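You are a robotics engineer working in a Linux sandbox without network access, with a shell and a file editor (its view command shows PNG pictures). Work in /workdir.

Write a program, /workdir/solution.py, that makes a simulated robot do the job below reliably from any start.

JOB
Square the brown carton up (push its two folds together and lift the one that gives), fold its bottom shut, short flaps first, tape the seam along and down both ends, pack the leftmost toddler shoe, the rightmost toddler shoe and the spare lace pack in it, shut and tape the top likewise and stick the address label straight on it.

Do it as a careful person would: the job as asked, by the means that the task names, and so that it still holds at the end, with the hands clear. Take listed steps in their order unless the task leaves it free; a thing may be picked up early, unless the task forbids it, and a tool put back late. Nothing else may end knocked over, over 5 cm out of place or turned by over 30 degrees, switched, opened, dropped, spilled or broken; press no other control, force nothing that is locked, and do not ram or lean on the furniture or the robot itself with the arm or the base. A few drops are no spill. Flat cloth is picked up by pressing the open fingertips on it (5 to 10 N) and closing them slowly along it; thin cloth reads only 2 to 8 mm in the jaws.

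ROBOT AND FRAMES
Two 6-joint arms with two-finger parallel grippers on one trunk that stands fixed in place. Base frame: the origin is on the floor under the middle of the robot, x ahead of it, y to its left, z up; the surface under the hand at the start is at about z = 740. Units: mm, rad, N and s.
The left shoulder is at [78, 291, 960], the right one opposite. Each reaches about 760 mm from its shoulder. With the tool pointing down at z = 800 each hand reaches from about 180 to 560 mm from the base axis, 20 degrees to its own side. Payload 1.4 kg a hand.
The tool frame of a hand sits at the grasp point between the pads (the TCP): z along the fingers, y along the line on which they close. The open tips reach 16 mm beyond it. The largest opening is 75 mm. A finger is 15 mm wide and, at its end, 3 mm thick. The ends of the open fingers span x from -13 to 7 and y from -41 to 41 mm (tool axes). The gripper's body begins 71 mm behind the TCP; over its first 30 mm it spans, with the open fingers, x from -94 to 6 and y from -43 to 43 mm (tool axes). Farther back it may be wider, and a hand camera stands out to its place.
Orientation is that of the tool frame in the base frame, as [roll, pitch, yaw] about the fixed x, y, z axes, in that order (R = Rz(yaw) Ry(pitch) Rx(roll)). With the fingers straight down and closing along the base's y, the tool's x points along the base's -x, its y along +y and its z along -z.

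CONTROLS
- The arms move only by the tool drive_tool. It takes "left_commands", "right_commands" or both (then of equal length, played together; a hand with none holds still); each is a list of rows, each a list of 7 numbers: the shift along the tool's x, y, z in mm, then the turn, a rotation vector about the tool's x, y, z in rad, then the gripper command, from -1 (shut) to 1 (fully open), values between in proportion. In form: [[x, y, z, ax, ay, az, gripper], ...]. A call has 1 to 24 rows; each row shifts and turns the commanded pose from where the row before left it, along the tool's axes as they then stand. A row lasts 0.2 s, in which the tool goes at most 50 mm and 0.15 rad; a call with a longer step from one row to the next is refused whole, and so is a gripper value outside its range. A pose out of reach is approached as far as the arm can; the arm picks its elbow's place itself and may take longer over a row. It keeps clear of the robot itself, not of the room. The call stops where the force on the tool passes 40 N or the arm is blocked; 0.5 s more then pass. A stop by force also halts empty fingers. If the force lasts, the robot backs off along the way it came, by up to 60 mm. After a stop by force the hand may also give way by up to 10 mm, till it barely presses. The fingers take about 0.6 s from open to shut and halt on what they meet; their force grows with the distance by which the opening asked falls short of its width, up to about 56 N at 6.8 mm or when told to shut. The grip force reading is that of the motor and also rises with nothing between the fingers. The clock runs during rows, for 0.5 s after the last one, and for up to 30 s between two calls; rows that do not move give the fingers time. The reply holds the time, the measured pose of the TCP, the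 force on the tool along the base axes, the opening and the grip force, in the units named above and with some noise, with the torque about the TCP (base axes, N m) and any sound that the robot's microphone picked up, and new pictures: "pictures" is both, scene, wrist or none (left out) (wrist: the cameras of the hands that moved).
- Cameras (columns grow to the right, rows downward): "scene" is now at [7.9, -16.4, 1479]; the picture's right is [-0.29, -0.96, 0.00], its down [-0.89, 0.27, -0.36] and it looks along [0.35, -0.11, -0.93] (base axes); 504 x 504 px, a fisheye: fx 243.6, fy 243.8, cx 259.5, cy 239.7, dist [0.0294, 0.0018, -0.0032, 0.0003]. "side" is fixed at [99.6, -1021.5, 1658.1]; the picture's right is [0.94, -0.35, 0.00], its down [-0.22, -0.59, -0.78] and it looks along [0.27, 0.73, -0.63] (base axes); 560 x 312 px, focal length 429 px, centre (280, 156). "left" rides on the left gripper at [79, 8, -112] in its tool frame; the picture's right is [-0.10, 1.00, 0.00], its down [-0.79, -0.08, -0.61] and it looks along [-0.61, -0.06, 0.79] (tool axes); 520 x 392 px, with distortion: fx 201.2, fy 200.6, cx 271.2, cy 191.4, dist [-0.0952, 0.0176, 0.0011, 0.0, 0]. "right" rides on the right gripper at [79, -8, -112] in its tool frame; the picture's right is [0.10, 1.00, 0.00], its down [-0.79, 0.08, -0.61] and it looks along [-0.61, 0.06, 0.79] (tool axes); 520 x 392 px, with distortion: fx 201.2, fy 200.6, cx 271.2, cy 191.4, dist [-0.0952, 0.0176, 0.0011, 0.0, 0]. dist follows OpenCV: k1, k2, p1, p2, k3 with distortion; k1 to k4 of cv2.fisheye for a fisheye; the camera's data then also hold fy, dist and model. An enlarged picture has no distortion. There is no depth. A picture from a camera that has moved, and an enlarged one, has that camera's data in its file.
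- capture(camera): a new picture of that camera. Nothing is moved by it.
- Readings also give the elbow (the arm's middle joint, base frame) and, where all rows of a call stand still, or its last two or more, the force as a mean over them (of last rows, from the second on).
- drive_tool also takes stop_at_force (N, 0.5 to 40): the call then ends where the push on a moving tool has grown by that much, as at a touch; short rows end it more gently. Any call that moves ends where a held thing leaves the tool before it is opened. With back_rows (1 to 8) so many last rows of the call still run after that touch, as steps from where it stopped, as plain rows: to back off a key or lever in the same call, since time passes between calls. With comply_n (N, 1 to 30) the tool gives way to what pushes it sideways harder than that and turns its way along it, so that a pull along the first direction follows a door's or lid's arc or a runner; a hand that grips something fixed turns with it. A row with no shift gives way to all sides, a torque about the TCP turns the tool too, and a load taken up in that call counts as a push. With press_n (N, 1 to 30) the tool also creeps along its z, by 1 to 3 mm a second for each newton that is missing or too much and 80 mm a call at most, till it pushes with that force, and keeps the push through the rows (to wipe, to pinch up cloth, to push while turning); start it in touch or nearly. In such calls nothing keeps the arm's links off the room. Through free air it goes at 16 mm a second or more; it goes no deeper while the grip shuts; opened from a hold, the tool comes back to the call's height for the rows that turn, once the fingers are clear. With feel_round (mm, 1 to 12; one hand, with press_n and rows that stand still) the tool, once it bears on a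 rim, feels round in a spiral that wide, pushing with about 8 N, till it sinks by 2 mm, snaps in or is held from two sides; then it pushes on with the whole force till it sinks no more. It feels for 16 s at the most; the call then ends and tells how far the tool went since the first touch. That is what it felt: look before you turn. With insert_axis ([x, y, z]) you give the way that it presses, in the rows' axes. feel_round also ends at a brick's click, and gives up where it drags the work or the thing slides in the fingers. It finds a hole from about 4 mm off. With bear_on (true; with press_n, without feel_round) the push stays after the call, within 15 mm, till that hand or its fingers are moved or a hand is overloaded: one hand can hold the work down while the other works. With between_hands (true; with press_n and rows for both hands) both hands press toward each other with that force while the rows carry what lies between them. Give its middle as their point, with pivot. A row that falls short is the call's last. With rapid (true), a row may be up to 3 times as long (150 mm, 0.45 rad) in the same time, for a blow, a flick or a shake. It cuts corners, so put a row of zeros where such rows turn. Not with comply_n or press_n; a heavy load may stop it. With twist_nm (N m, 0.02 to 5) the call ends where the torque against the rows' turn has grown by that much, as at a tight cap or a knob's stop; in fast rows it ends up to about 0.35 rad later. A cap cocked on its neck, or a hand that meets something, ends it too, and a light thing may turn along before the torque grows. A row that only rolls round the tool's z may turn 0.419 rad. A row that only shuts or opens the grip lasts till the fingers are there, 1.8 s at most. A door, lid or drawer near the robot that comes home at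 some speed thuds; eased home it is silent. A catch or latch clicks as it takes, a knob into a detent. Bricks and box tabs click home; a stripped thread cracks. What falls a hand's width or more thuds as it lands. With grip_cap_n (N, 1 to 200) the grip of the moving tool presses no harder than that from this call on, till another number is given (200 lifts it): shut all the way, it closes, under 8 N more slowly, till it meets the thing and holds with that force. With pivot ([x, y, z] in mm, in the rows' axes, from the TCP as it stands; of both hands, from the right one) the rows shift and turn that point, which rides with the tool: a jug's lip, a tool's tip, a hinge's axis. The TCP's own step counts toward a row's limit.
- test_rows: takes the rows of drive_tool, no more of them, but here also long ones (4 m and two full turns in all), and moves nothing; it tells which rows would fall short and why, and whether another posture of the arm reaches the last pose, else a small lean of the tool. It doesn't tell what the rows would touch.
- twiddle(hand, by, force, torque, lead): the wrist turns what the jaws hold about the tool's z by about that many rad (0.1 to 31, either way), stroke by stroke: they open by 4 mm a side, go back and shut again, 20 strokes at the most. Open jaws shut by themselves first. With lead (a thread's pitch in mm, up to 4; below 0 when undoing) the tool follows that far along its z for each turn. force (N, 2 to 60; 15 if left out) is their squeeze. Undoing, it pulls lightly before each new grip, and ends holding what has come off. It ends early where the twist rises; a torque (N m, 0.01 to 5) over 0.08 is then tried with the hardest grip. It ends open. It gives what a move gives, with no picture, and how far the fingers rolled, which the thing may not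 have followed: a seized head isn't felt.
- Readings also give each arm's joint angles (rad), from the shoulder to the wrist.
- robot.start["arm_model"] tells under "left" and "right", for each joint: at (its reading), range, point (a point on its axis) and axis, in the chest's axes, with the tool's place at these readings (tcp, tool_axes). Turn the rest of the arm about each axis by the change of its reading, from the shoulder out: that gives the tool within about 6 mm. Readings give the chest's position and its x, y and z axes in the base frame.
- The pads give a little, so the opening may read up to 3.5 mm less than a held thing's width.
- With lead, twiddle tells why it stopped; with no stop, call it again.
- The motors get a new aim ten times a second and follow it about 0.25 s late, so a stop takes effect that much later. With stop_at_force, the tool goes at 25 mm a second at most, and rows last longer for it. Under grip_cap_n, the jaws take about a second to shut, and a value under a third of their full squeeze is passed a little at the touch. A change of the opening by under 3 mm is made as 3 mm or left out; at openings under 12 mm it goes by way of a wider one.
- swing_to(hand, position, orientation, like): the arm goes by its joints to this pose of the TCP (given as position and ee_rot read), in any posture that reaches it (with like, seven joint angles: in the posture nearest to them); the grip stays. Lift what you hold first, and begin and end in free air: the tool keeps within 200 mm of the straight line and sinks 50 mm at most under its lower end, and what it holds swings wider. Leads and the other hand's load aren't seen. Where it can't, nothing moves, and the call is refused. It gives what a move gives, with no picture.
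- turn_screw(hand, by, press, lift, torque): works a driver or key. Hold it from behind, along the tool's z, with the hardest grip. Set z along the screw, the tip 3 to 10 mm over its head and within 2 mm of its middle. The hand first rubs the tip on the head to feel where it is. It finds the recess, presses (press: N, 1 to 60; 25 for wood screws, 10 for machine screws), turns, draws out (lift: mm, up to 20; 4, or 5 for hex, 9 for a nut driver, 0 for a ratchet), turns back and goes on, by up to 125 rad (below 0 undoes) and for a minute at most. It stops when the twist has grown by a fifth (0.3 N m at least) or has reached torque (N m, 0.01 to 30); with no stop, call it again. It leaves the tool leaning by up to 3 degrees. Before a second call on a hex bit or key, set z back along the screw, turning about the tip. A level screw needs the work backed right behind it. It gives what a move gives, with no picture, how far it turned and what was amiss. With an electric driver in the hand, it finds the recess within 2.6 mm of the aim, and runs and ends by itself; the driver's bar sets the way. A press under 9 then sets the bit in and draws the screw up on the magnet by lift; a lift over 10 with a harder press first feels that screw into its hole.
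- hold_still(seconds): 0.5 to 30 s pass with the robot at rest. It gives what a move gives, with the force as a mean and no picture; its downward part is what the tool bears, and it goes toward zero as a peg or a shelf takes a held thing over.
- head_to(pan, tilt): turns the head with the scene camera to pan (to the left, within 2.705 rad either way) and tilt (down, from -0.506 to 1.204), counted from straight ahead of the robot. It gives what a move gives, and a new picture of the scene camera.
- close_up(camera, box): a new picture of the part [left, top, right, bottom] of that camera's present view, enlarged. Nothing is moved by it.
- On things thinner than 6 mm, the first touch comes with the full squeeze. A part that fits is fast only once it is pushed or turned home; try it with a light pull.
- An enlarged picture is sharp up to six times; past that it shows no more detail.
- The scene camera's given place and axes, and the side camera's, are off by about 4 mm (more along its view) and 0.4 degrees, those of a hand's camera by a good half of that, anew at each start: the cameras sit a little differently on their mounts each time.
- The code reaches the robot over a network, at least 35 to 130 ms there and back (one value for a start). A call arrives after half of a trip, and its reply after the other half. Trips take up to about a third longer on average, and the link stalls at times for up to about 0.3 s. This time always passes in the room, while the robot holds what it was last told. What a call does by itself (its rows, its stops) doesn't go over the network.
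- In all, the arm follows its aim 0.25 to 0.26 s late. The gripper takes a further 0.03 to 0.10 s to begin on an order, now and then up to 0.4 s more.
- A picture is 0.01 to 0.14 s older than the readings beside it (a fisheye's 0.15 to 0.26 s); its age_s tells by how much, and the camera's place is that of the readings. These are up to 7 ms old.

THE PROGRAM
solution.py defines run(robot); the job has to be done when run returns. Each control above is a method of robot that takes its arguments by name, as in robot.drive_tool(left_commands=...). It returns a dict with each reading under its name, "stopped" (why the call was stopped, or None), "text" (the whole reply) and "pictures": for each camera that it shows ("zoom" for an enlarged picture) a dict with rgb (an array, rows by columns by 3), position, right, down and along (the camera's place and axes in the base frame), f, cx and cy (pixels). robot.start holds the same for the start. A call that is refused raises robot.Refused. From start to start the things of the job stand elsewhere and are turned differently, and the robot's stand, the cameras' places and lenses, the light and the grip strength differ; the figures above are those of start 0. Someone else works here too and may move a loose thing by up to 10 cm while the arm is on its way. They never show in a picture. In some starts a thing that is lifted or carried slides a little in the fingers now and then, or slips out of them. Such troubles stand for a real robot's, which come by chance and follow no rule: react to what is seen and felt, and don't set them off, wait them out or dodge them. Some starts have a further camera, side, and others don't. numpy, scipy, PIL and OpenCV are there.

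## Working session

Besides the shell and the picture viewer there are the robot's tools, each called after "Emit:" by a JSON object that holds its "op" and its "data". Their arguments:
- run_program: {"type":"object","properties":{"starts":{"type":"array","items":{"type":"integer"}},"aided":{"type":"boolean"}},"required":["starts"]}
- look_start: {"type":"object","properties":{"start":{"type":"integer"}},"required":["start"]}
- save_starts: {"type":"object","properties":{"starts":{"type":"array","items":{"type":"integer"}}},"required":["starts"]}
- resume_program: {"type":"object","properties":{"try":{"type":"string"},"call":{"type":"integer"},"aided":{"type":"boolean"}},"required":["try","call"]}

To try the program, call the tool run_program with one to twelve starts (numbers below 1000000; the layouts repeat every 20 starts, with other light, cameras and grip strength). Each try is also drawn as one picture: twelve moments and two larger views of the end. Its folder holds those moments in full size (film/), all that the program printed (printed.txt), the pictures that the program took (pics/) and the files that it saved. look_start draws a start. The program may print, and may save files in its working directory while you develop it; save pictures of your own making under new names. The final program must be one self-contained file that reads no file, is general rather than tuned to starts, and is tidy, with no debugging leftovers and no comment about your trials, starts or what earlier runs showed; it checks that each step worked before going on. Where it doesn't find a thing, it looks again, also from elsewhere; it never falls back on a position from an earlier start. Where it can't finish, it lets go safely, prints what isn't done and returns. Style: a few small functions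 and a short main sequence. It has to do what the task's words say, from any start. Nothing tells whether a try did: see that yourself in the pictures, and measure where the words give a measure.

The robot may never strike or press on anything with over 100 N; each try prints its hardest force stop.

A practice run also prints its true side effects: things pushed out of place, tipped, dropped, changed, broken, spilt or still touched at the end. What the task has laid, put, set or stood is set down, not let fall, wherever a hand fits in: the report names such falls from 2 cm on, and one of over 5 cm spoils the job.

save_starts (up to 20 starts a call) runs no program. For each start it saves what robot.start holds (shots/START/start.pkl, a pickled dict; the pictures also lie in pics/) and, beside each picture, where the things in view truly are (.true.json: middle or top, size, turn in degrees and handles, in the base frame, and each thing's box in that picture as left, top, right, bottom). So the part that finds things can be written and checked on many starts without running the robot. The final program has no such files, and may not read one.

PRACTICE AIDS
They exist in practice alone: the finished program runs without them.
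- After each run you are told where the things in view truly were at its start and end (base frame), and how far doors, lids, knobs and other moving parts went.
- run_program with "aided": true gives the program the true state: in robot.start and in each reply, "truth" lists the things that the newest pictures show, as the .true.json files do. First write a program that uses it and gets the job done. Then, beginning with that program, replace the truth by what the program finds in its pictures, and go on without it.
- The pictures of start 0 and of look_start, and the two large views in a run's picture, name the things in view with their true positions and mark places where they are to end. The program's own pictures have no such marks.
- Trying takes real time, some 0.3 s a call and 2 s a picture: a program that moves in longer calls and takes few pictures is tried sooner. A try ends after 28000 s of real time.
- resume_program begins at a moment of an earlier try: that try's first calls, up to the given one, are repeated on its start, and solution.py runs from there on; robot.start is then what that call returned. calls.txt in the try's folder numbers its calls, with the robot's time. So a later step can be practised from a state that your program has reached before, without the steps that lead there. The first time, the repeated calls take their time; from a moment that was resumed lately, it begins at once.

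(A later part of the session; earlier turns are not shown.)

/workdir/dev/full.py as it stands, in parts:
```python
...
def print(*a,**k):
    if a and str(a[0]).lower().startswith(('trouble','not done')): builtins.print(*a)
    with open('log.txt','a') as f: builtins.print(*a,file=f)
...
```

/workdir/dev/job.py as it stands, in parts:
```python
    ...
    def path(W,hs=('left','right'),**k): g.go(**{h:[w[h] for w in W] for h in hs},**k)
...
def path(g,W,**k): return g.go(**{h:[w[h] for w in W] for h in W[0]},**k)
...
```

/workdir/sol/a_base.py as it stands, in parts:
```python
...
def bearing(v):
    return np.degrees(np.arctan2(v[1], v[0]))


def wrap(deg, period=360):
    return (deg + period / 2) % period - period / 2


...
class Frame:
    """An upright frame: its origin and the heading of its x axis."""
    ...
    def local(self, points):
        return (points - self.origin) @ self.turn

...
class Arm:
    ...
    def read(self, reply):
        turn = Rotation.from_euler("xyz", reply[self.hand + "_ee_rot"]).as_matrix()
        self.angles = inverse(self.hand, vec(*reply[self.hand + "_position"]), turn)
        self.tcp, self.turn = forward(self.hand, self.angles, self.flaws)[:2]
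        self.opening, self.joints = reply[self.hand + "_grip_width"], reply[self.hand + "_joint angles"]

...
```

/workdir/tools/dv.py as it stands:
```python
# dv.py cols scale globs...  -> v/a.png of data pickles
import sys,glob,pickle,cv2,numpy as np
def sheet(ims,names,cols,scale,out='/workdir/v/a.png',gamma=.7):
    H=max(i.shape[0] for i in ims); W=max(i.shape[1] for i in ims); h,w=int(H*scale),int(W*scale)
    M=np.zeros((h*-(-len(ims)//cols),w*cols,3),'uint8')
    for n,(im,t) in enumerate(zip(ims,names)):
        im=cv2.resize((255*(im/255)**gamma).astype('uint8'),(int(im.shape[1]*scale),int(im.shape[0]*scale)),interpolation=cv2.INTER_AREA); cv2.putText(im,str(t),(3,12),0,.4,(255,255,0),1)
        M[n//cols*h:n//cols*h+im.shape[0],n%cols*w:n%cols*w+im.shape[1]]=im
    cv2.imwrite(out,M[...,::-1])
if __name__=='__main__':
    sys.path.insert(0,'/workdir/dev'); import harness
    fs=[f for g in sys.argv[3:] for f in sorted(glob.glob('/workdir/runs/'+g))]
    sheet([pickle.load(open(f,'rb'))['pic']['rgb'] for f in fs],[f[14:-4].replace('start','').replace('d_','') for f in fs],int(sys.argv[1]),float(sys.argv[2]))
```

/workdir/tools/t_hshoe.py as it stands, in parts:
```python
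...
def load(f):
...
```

```bash
cd /workdir && cat tools/t_all.py; wc -l dev/mock.py; cat dev/mock.py | cut -c1-260
```

```text
"all steps on an ideal robot: leans and clearances. t_all.py steps|all layouts"
import sys; sys.path.insert(0,'/workdir/dev')
from mock import *
import io,contextlib
ROOMS=pickle.load(open('/workdir/looks/rooms.pkl','rb'))
_aim=Arm.aim; worst={}
def aim(s,g):
    r=_aim(s,g); tcp,turn=forward(s.hand,s.wish)[:2]; worst[s.hand[0]]=max(worst.get(s.hand[0],(0,)),(round(np.degrees(np.linalg.norm(turn_between(g.turn,turn)))),m.n-n0)); return r
Arm.aim=aim
stiff(); S.print=S.log=lambda *a,**k:None; Arm.strain=lambda s:NIL
def grip(s,h,j,most=200):
    s[h].jaw=j if j else 45 if most<99 else 22 if sys._getframe(1).f_code.co_name=='take_gun' else .3 if sys._getframe(1).f_code.co_name=='take_label' else 3; s.move({h:s[h].goal._replace(jaw=None)}); return s[h].jaw
Arms.grip=grip
class ME(Eyes):
    def __init__(s,k):
        s.corner=Frame(*ROOMS[k]); WALLS[:]=[s.corner]; s.failures=0; s.places={}; s.T=things(k); s.flaps=s.box=None
        if not any(t[0]=='leaflet' for t in s.T): s.T.append(('leaflet',(*s.corner.at((560 if k==13 else 618,-500,0))[:2],s.corner.deg-90),(420,193,265)))
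        def fr(p,o=0): u=bearing(vec(*p[:2],0)-SHOULDER['left']); return Frame(*p[:2],740,u+wrap(p[2]+o-u,180))
        D={n:p for n,p,_ in s.T}; L=LAY[k]
        s.places={SHOE.name:sorted([fr(p,90) for p in L['shoes']],key=lambda f:-f.origin[1]),PACK.name:[fr(D['pack'])],LABEL.name:[fr(L['label'][0],90)],GUN.name:[Frame(*D['gun'][:2],740,wrap(D['gun'][2]))],FLAT.name:[Frame(*L['flat'][0][:2],740,L['flat'][0][2])]}
        g=s.places[GUN.name][0]; s.T=[t for t in s.T if t[0]!='gun']+[('gun',(*g.at((x,y,0))[:2],g.deg+d),sz) for x,y,d,sz in((35,10,0,(88,88,56)),(35,10,45,(88,88,56)),(-89,-17,0,(128,22,44)),(115,-45,0,(76,34,56)))]
        s.leaflet=np.zeros(MAP.shape[:2],'uint8'); cv2.fillConvexPoly(s.leaflet,cv2.convexHull(cells(Frame(*D['leaflet'][:2],740,D['leaflet'][2]).at(block(-210,210,-96,250,0,1)))),1); s.chart()
    def carton(s,f=None,**k): s.flaps=f or s.flaps; s.box.shear=0; s.box.flaps=vec(*s.flaps); return s.box
    def carton_from(s,h): return s.box
    def label_from(s,h,l): return l
    def label_in(s,h): return h.skew/6,0
    def thing_from(s,h,k): return s.places[k.name][0]
    def peek(s,*a): return s
    def tape_on(s,p): return float(p is LANE)
    def find(s,kind,*a): return s.places.get(kind.name) or [s.box.moved(0,-42,-TOP)]
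S.look_for=lambda a,e,kind,n=1:e.places[kind.name][0]; S.locate=lambda e,kind,*a:e.places[kind.name]
_slide=S.slide_flat
def slide(a,e,f,end): _slide(a,e,f,end); e.places[FLAT.name]=[end]; notes.append(show(end))
S.slide_flat=slide
_fetch=S.fetch
def fetch_(a,e,kind): notes.append('fetch'); return _fetch(a,e,kind)
S.fetch=fetch_
_steer=S.steer
def steer_(a,e,side,deg,spots): 
    c=e.carton; n=[0]
    def c2(f=None):
        n[0]+=1
        if n[0]>2: e.box=station(e,e.box.origin[2],spots)
        return c()
    e.carton=c2; r=_steer(a,e,side,deg,spots); del e.carton; return r
S.steer=steer_
def seam(arms,e,box):
    R=Roller(arms,box); R.hover(125); arms.move(*[R.goal(*a) for a in ((165,95,92),(163,0,92),(135,0,92),(135,70,92),(60,65,88))]); arms.move(straddle(box,35),side_hold(box,35),side_hold(box,0))
    arms.move(*[R.goal(*a) for a in ((20,65,74),(-20,65,60),(-65,65,41),(-110,65,22),(-140,40,18),(-140,3,27),(-140,3,58),(-160,3,38),(-170,90,38,NIL,-35))],speed=15); R.hover(100); arms.move(side_hold(box,60))
S.tape_seam=seam
S.reach_down=lambda a,h,over:a.settle(over(0))
_bg=S.best_grasp
def bg(*a):
    r=_bg(*a)
    if len(a)>3: notes.append(' '.join(notes)+' g%d/%d/%d'%r+' '*k)
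    return r
S.best_grasp=bg
_lh=S.label_hold
def lh(*a): h=_lh(*a); notes.append(show(a[0])+str(tuple(h))+" "*k); return h
S.label_hold=lh
def surface(box,flaps):
    P=carton_shape(box.origin[2],0,flaps); u=np.linspace(0,1,25)[:,None,None]; v=np.linspace(0,1,15)[None,:,None]
    return box.at(np.concatenate([(p[0]+(p[6]-p[0])*u+(p[2]-p[0])*v).reshape(-1,3) for p in P]))
def watch(name):
    f=getattr(Arms,name)
    def g(s,step,*a,**k):
        i=len(m.log); r=f(s,step,*a,**k); fr=sys._getframe(1)
        if getattr(e,'box',None) and e.flaps:
            Q=surface(e.box,e.flaps)
            for h in step:
                d=[(np.linalg.norm(B[0][:,None]-Q,axis=2).min(1)-B[1]).min() for B in (balls(h,*P[h],J[h]) for n,P,J in m.log[i:])]
                if min(d)<(25 if name=='travel' else 8): near.append('%s:%d-%s-%s %d(%d..%d)'%(fr.f_code.co_name,fr.f_lineno,name,h[0],min(d),d[0],d[-1]))
        return r
    setattr(Arms,name,g)
near=[]
if os.environ.get('NEAR'): watch('travel'); watch('settle')
want=range(99) if sys.argv[1]=='all' else list(map(int,sys.argv[1].split(','))); said=set()
for k in map(int,sys.argv[2:]):
    m=Mock(); n0=0; e=ME(k); arms=Arms(m); e.arms=arms; rest_hands(arms)
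    for i,(name,fn,*a) in enumerate(STEPS):
        if i>max(want): break
        if min(want)>=20>i: e.box=station(e,ON_BOTTOM); e.places[SHOE.name]=e.places[PACK.name]=[]; e.chart(); continue
        worst.clear(); notes=[]; n0=m.n; m.log=[]
        try:
            if i in(1,2):
                for *eye,side in VIEWS[a[0]]: arms.move({a[0]:Goal(vec(*eye),tool(vec(360,-170,TABLE)-eye,heading(side))@spin(Y,22),75,NIL,HAND_CORNERS[0])},speed=45)
                arms.move({a[0]:REST[a[0]]})
            elif i: fn(arms,e,*a)
        except Trouble as x: print(k,i,name,'TROUBLE',x); break
        if i not in want or not i: continue
        T=[t for t in e.T if not(t[0] in('shoe','pack') and i>=12 or t[0]=='gun' and 'tape' in name or t[0]=='feeder' and i==20)]
        with contextlib.redirect_stdout(io.StringIO()): W=report(m,T)
        o=' '.join(notes[-1:]+[near.pop(0) for _ in near[:]]+['%s %d@%d'%(n,*v) for n,v in W.items() if v[0]<(0 if n in('ql','qr','mast','plate','hands') else -15 if 'shoe' in n else 8)]+['lean-%s %d@%d'%(h,*v) for h,v in worst.items() if v[0]>7])
        if o and (i,o) not in said: print('%d/%d'%(k,i),o,end=' | '); said.add((i,o))
    print()
64 dev/mock.py
"ideal robot: records every Goal passed to Arm.aim and checks sphere clearances"
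from harness import *
import col
NEED=np.full(64,30.); NEED[55:60]=(40,45,65,65,55)
class Refused(Exception): pass
class Mock:
    Refused=Refused
    def __init__(s):
        s.P={h:(vec(295,157*k,1000),HANGING.copy()) for h,k in SIDE.items()}; s.jaw={h:75. for h in SIDE}; s.n=0; s.rows=0; s.log=[]; s.start=s.reply()
    def reply(s):
        r=dict(time=0,text='',stopped=None,pictures={})
        for h,(p,R) in s.P.items(): r.update({h+'_position':p.tolist(),h+'_ee_rot':Rotation.from_matrix(R).as_euler('xyz').tolist(),h+'_grip_width':max(s.jaw[h],3),h+'_joint angles':[0]*7})
        return r
    def head_to(s,**k): return s.reply()
    swing_to=head_to
    def drive_tool(s,pictures=None,**k):
        s.n+=1; C={h:k[h+'_commands'] for h in SIDE if h+'_commands' in k}; n=len(next(iter(C.values()))); s.rows+=n
        for i in range(n):
            for h,c in C.items():
                r=np.array(c[i]); p,R=s.P[h]; assert np.linalg.norm(r[:3])<=50 and np.linalg.norm(r[3:6])<=.15 and abs(r[6])<=1,r
                s.P[h]=(p+R@r[:3],R@Rotation.from_rotvec(r[3:6]).as_matrix()); s.jaw[h]=(r[6]+1)*37.5
            s.log.append((s.n,dict(s.P),dict(s.jaw)))
        return s.reply()
def balls(h,p,R,o):
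    B=col.balls(o); P=p+B[:,:3]@R.T; J=forward(h,inverse(h,p,R))[2]; t=np.linspace(0,1,6)[:,None]
    return np.r_[P,J[1]+(J[2]-J[1])*t,J[2]+(J[3]-J[2])*t,[(J[3]+J[4])/2]],np.r_[B[:,3],[42]*6,[40]*6,35]
_b=balls
def balls(h,p,R,o):
    P,r=_b(h,p,R,o); P[-13]=arm_balls(*forward(h,inverse(h,p,R)))[0][3]; r[-13]=36; return P,r
def stiff():
    "goals land exactly"
    S.STIFFNESS[:]=1e9; S.FRICTION[:]=0; Arm.learn=lambda *a,**k:None
def report(m,boxes=(),tag='',quiet=False):
    W={}
    def low(k,v,n):
        if v<W.get(k,(999,))[0]: W[k]=(v,n)
    for n,P,J in m.log:
        B={h:balls(h,*P[h],J[h]) for h in SIDE}; L=B['left']
        low('hands',col.apart((L[0],L[1]+NEED[-len(L[1]):]),B['right']),n)
        for h in SIDE:
            q=inverse(h,*P[h]); low('q'+h[0],100*min((q-LOW).min(),(HIGH-q).min()),n)
            low('mast',col.apart(B[h],col.MAST)-35,n); low('plate',col.gap((B[h][0][:-13],B[h][1][:-13]),col.PLATE),n)
            for name,p,sz in boxes: low(name,col.gap(B[h],(vec(*p[:2],740+sz[2]/2),spin(Z,p[2]),np.array(sz)/2)),n)
    if not quiet: print(tag,' '.join('%s %d@%d'%(k,*v) for k,v in W.items() if v[0]<25),'| calls',m.n,'rows',m.rows)
    m.log=[]; return W
def gunballs(p,R):
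    G=R@GUN_GRASP.T; return col.gun_spheres(p+R@in_hand(ROLLER),G)
def wedge(Sp,p):
    "gap to the leaning leaflet"
    L=Frame(*p[:2],740,p[2]).local(Sp[0]); n=unit(vec(0,-265,150)); d=np.maximum.reduce([(L-vec(0,-96,0))@n,abs(L[:,0])-210,L[:,2]-265]); return (d-Sp[1]).min()
def report(m,boxes=(),tag='',gun=False,box=None,lim=20):
    W={}
    def low(k,v,n):
        if v<W.get(k,(999,))[0]: W[k]=(v,n-m.log[0][0])
    for n,P,J in m.log:
        B={h:balls(h,*P[h],J[h]) for h in SIDE}; L=B['left']
        low('hands',col.apart((L[0],L[1]+NEED[-len(L[1]):]),B['right']),n)
        for h in SIDE: q=inverse(h,*P[h]); low('q'+h[0],100*min((q-LOW).min(),(HIGH-q).min())+13.5,n)
        if gun: B['gun']=gunballs(*P['right']); low('gun-left',col.apart(L,B['gun']),n); low('gun-table',(B['gun'][0][:,2]-B['gun'][1]).min()-740,n)
        for h,Sp in B.items():
            low('mast',col.apart(Sp,col.MAST)-35,n); low('plate',col.gap(Sp if h=='gun' else (Sp[0][:-13],Sp[1][:-13]),col.PLATE),n)
            for name,p,sz in boxes: low(h[0]+'-'+name,wedge(Sp,p) if name=='leaflet' else col.gap(Sp,(vec(*p[:2],740+sz[2]/2),spin(Z,p[2]),np.array(sz)/2)),n)
    print(tag,' '.join('%s %d@%d'%(k,*v) for k,v in W.items() if v[0]<lim))
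    m.log=[]; return W
```

```bash
cd /workdir && tools/l 114_start293 '== 11' 'Trouble: the left flap' | head -52 | cut -c1-120; tools/l 114_start272 '== 19' 'zzz'
```

```text
== 11turn_on_bottom: call 337 t632
 l shoe err 6 -3 -3 
# pack 12.0 45.1 -1.2 -0.3 -2.7 
# settled 48.2 -1.1 -0.4 -1.8 
 in box 25 33 -4 1 -221 165 -21 0 -330 102 -38 0 
 in box 25 30 -13 0 -221 160 -21 0 -330 96 -38 0 
== 12pack: call 356 t673
 box 395 -45 792 -43 th89
 l shoe err 4 -4 -0 
# pack 28.0 44.9 -0.6 0.9 -1.3 
# settled 48.2 -0 -0.1 0.9 
 in box 25 30 -13 0 41 -36 -13 1 -333 99 -38 0 
 in box 26 31 -13 0 39 -34 -13 4 -334 102 -38 0 
== 13pack: call 374 t709
 box 387 -55 792 -45 th89
 l lace pack err 1 -4 1 
 ! 379 left hand row 2: the arm would meet the robot s body; short by 9.0 mm and 0.0 rad 
 ! 380 left hand row 1: the arm would meet the robot s body; short by 9.0 mm and 0.0 rad 
 ! 381 left hand row 1: the arm would meet the robot s body; short by 9.0 mm and 0.0 rad 
Trouble: an arm fell short
 > 387 -55 792 -45 th89
 l lace pack err -2 -10 1 
 l lace pack err 2 -4 0 
 table at 1
# pack 4.0 44.0 -15.3 12.3 -19 
# settled 44.4 -12 8 -13.4 
 in box 23 31 -16 4 40 -34 -17 5 69 5 19 13 
 in box 24 31 -13 0 39 -35 -13 4 79 7 -5 34 
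== 14pack: call 419 t800
 box 414 -71 792 -47 th89
 box 416 -72 792 -46 th89
# fold 0 l -2 0 -1 -1.9 1.3 2.4 r -4 3 1 2.2 -1.3 0.3 
# fold 16 l -5 1 -3 -0.5 1.1 2 r -3 1 1 0.2 -0.9 0.9 
# fold 35 l 5 -0 5 2.6 1.2 1.8 r -2 -0 0 -4.1 -1.6 2.1 
# fold 55 l 11 0 10 7.8 0.8 -0.8 r 1 -0 1 -11.8 -2 3.5 
# fold 75 l 12 1 2 7.3 0.6 -5 r -0 -0 1 -10.4 -2 3.6 
# fold 90 l -12 3 -1 0.7 1.2 -1 r 36 -1 -0 -5.6 -2 2.8 
# fold 108 l -23 3 -16 -4.5 1.4 -0.1 r 27 3 1 4.9 -2.1 1.7 
# fold 126 l -32 4 -25 -7.9 1.4 -1 r 20 5 1 12.1 -1.3 0.6 
# fold 144 l -43 4 -25 -10 1 -0.8 r 17 6 1 15.2 -0.5 -0.4 
# fold 158 l -49 5 -22 -11 0.8 0 r 17 6 1 16.6 0.3 -1 
 > 392 -62 792 -43 th89 lt-7 rt93
Trouble: the left flap doesn t go down
== 19tape: call 659 t1213
 Hold hand= right skew=60 camera=-90 dip=36 pitch=10 
 label from -1 -3 17 0.5 0.77
 opening -41.0 0.0
 label -45 -23 130 -8 31 892.0 952.0 
 held 35.5 18.6 -7.4 13.4 0.81
 label 15 -44 127 8 60 867.0 972.0 
 label 10 -51 70 -9 1 845.0 880.0 
 label 3 -50 54 -8 1 845.0 846.0 
 label 2 -50 54 -8 1 845.0 846.0 
 box 429 -179 792 -48 th90 ft89 q1.00/0.66
== 20stick_label: call 702 t1293
 label 2 -50 54 -8 1 845.0 846.0 
== 21press_label: call 719 t1334
 > 429 -179 792 -48 th90 ft89
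```

```bash
cd /workdir && tools/l 114_start293 'Trouble: the left flap' 'zzz' | grep -v "fold 1[24]\|fold 0" | sed -n 1,28p; for r in 273 274 277; do tools/l 114_start$r '== 14' '== 15' | grep "fold [3579]"; done;  python tools/dv.py 4 .8 '114_start293/d_4[2-5]*'
```

```text
Trouble: the left flap doesn t go down
 > 401 -65 792 -44 th89 rt41
 box 401 -65 792 -44 th89 rt41
 box 407 -66 793 -45 th89 rt42
# fold 16 l -4 2 -2 -0.7 1 1.6 r -3 -1 -2 1.7 -1.1 -1.8 
# fold 35 l 1 0 2 -0.6 1.1 1.1 r -2 -1 -1 1.1 -1.3 -2 
# fold 55 l 3 0 5 -0.6 0.9 0.7 r -1 -2 -2 0.7 -1.4 -2.2 
# fold 75 l 7 1 3 -0.4 1 -1.3 r -3 -1 -1 1.7 -1.3 -2.3 
# fold 90 l 8 2 0 1.5 1.1 -4.6 r -2 -1 -1 1 -1.4 -2.4 
# fold 108 l -10 -1 -6 -2 1 -3.6 r 1 -2 -1 -0.4 -1.8 -2.4 
# fold 158 l -43 3 -32 -9.4 1 -6.7 r -6 0 -1 6.5 -1.9 -2.7 
 > 425 -82 792 -46 th89 rt118
Trouble: the left flap doesn t go down
 > 425 -82 792 -46 th89 rt70
 box 425 -82 792 -46 th89 rt70
 box 428 -82 792 -46 th89 rt70 ERR 6 4 0
# fold 16 l -4 3 -1 -0.7 1.2 1.6 r -1 3 0 1.4 -1.2 -0.1 
# fold 35 l 2 0 5 -0.5 1.1 1.1 r -1 2 0 1.1 -0.5 -0.6 
# fold 55 l 3 1 5 -0.6 1.2 0.7 r -0 -0 0 0.7 -0.5 -0.3 
# fold 75 l 9 1 7 -0.9 1.3 -0.4 r -4 1 0 1.5 -0.3 -0.2 
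# fold 90 l 10 0 6 -0.8 1.3 -1.2 r -3 0 0 1.2 -0.5 -0 
# fold 108 l 3 -0 -0 -1.4 1.2 -2.1 r -2 0 0 1.1 -0.6 0.2 
# fold 158 l -32 -1 -27 -7.4 1 -6.8 r -5 1 -0 3.1 -0.2 0.5 
 > 422 -85 792 -45 th89 rt119
Trouble: the left flap doesn t go down
 > 422 -85 792 -45 th89 rt72
 box 422 -85 792 -45 th89 rt72
 box 424 -85 792 -45 th89 rt72
# fold 35 l 5 -0 4 3.2 0.3 -0.4 r -4 -1 -1 -1.7 -0.6 -1.1 
# fold 55 l 8 1 4 8.4 0.1 -1.9 r -3 -1 -0 -10 -1.8 0.4 
# fold 75 l 5 1 -1 7.3 0.1 -5 r -4 -1 -0 -9.6 -2.2 0.7 
# fold 90 l -4 2 -5 6 0.3 -6 r -4 -1 -0 -9.2 -2.4 0.9 
# fold 35 l -0 0 2 4.3 0.1 0.9 r 6 -2 -1 -4.6 -1.9 -1.5 
# fold 55 l 2 1 -1 4.5 0.1 -1.6 r 3 -2 -1 -2.5 -2.2 -1.6 
# fold 75 l 1 1 -2 4 0.1 -3.5 r 2 -1 -1 -2.1 -2.3 -1.8 
# fold 90 l 1 1 0 2.9 0.2 -4 r 1 -1 -1 -1.6 -2.4 -1.9 
# fold 35 l 4 1 3 2.7 0.3 0.5 r -7 -0 -0 -4.9 -1.3 2 
# fold 55 l 14 1 10 8.3 0.3 -1.6 r -0 0 0 -12.9 -1.9 3.2 
# fold 75 l 17 1 3 7.3 0.2 -5 r -1 -0 -1 -11.7 -1.8 3 
# fold 90 l 3 2 4 5.7 0.4 -4.6 r 11 -1 0 -9.5 -1.9 2.7 
```

View /workdir/v/a.png

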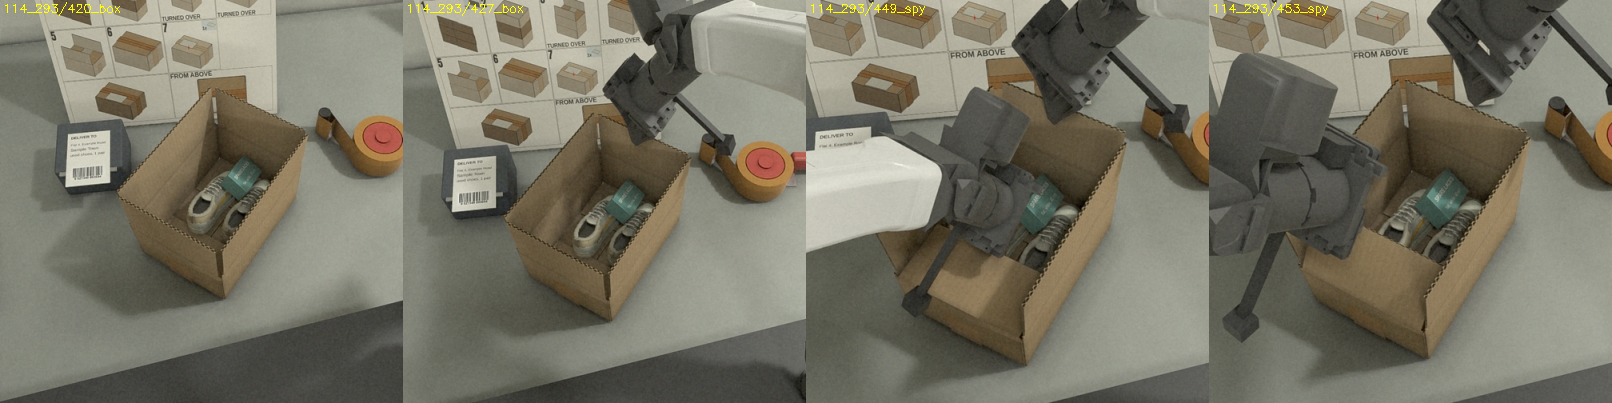

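```bash
cd /workdir && cat > tools/packs.py <<'E'
import glob,re,sys
for f in sorted(glob.glob('/workdir/runs/%s_*/log.txt'%sys.argv[1])):
    out=[];L=open(f).read().split('\n'); n=0
    for l in L:
        if l.startswith('# pack'): a=re.findall(r'-?\d+\.\d*',l); out.append('t%d m(%d,%d,%d)'%tuple(round(float(x)) for x in[a[0]]+a[2:])); n+=1; k=0
        if 'in box' in l:
            k+=1; T=[t for t in eval(l.split('box')[1]) if abs(t[0])<120 and abs(t[1])<90]
            if k==2: out.append(str(T[-1:] if n==3 else T).replace(' ','')[1:-1]+' |')
            elif n==3 and T: out.append('z%d>'%T[-1][2])
    if out: print(f[-11:-8],*out)
E
python tools/packs.py 114
```

```text
263 t28 m(-1,0,-1) (46,31,-13,0) | t28 m(-2,1,-3) (47,37,-13,0),(47,-33,-13,0) | t40 m(-2,4,-10) z23> (78,8,-2,42) |
269 t44 m(-1,0,-2) (46,32,-14,0) | t44 m(0,0,-4) (47,36,-14,0),(49,-34,-14,0) | t32 m(-2,4,-15) z19> (79,9,1,37) |
272 t44 m(-1,0,-3) (45,30,-13,0) | t44 m(-2,1,-2) (46,33,-13,0),(50,-33,-13,0) | t40 m(-4,4,-6) z19> (78,6,1,38) |
273 t20 m(-1,0,-1) (46,31,-13,0) | t28 m(-1,0,-1) (48,35,-13,0),(47,-34,-13,0) | t4 m(-13,16,-20) z1> (80,4,-2,37) |
274 t28 m(1,-1,-2) (40,32,-13,0) | t28 m(-1,1,-3) (40,33,-13,0),(49,-34,-13,0) | t40 m(-2,5,-8) z21> (78,5,-1,34) |
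277 t28 m(-1,-1,-2) (47,33,-13,0) | t28 m(0,-2,0) (45,34,-13,0),(49,-34,-13,0) | t40 m(-2,4,-9) z23> (80,1,7,19) |
284 t36 m(0,0,0) (38,32,-13,4) | t28 m(-1,3,-5) (37,38,-13,4),(49,-26,-13,0) | t25 m(-5,7,-26) z25> (76,15,-1,45) |
287 t28 m(-4,3,-10) (48,33,-13,0) | t28 m(-1,-1,-5) (47,34,-13,0),(48,-35,-13,0) | t44 m(-3,2,-7) z17> (80,-1,7,19) |
293 t12 m(-1,0,-3) (25,30,-13,0) | t28 m(-1,1,-1) (26,31,-13,0),(39,-34,-13,4) | t4 m(-15,12,-19) z19> (79,7,-5,34) |
```

```bash
cd /workdir && python - <<'E'
import sys; sys.path[:0]=['tools','dev']
from harness import *
from dv import sheet
ims=[];N=[]
for r in('110_start229','110_start232','114_start272'):
    fs=sorted(glob.glob('runs/%s/d_*'%r)); i=[k for k,f in enumerate(fs) if 'held' in f][0]
    for f in fs[i-1:i+4]:
        d=pickle.load(open(f,'rb'))
        if f!=fs[i-1]: ims.append(d['pic']['rgb']); N.append(f[14:])
        if 'c' in d:
            F=Frame(*d['c'],wrap(bearing(d['a'])+60,180)-60); t=[t for t in d['truth'] if t['name']=='address label'][0]; p,R,o=d['arms']['right']
            print(f[14:],'tip',F.local(p+R@TIP).round(),'z',(100*R[:,2]@F.turn).round(),'y',(100*R[:,1]@F.turn).round(),o,F.local(vec(*t['centre'])).round(),round(wrap(t['yaw']+90-F.deg,180)),t['tilt'])
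    print(d['ride']['right'][1])
print(t)
sheet(ims,N,4,.75)
E
```

```text
229/d_633_spy.pkl tip [-86. -38. 156.] z [ 51.  85. -15.] y [-22.  -4. -97.] 0.0 [-38. -14. 131.] 4 33
229/d_638_spy.pkl tip [ -8. -68. 168.] z [ 34.  85. -40.] y [-75.  -1. -66.] 0.0 [ 19. -43. 126.] 7 59
229/d_640_spy.pkl tip [-33. -71.  74.] z [ 31.  81. -50.] y [-77.  -9. -63.] 0.0 [ 15. -51.  69.] -6 0
[  0.7   1.3  -0.1  -0.3   0.5  -1.   -8.6  -4.2 -15.3   0.7  -3. ]
232/d_618_spy.pkl tip [-84. -41. 157.] z [ 48.  87. -11.] y [-21.  -0. -98.] 0.3 [-45. -28. 136.] -14 28
232/d_623_spy.pkl tip [ -7. -68. 170.] z [ 18.  96. -23.] y [-75.  -2. -66.] 0.3 [ 13. -48. 132.] 0 59
232/d_625_spy.pkl tip [-33. -67.  77.] z [ 13.  92. -37.] y [-78. -14. -61.] 0.3 [  8. -50.  73.] -2 9
[  0.9   0.8   0.   -3.4   0.5   1.6 -17.5 -11.3  -9.6   0.8  -2.4]
272/d_680_spy.pkl tip [-82. -40. 156.] z [ 45.  88. -11.] y [-21.  -1. -98.] 0.0 [-45. -23. 130.] -8 31
272/d_686_spy.pkl tip [ -4. -65. 169.] z [ 18.  94. -29.] y [-75.  -7. -66.] 0.0 [ 15. -44. 127.] 8 60
272/d_688_spy.pkl tip [-30. -70.  73.] z [ 16.  91. -37.] y [-76. -13. -64.] 0.0 [ 10. -51.  70.] -9 1
[  0.8   0.7   0.2  -3.5   0.5   1.9 -18.1 -12.7  -9.6   0.7  -2.5]
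{'name': 'address label', 'centre': [400.0, -220.0, 862.0], 'size': [76.0, 114.0, 0.0], 'yaw': -146.0, 'tilt': 1, 'foot_top_z': [845.0, 880.0]}
```

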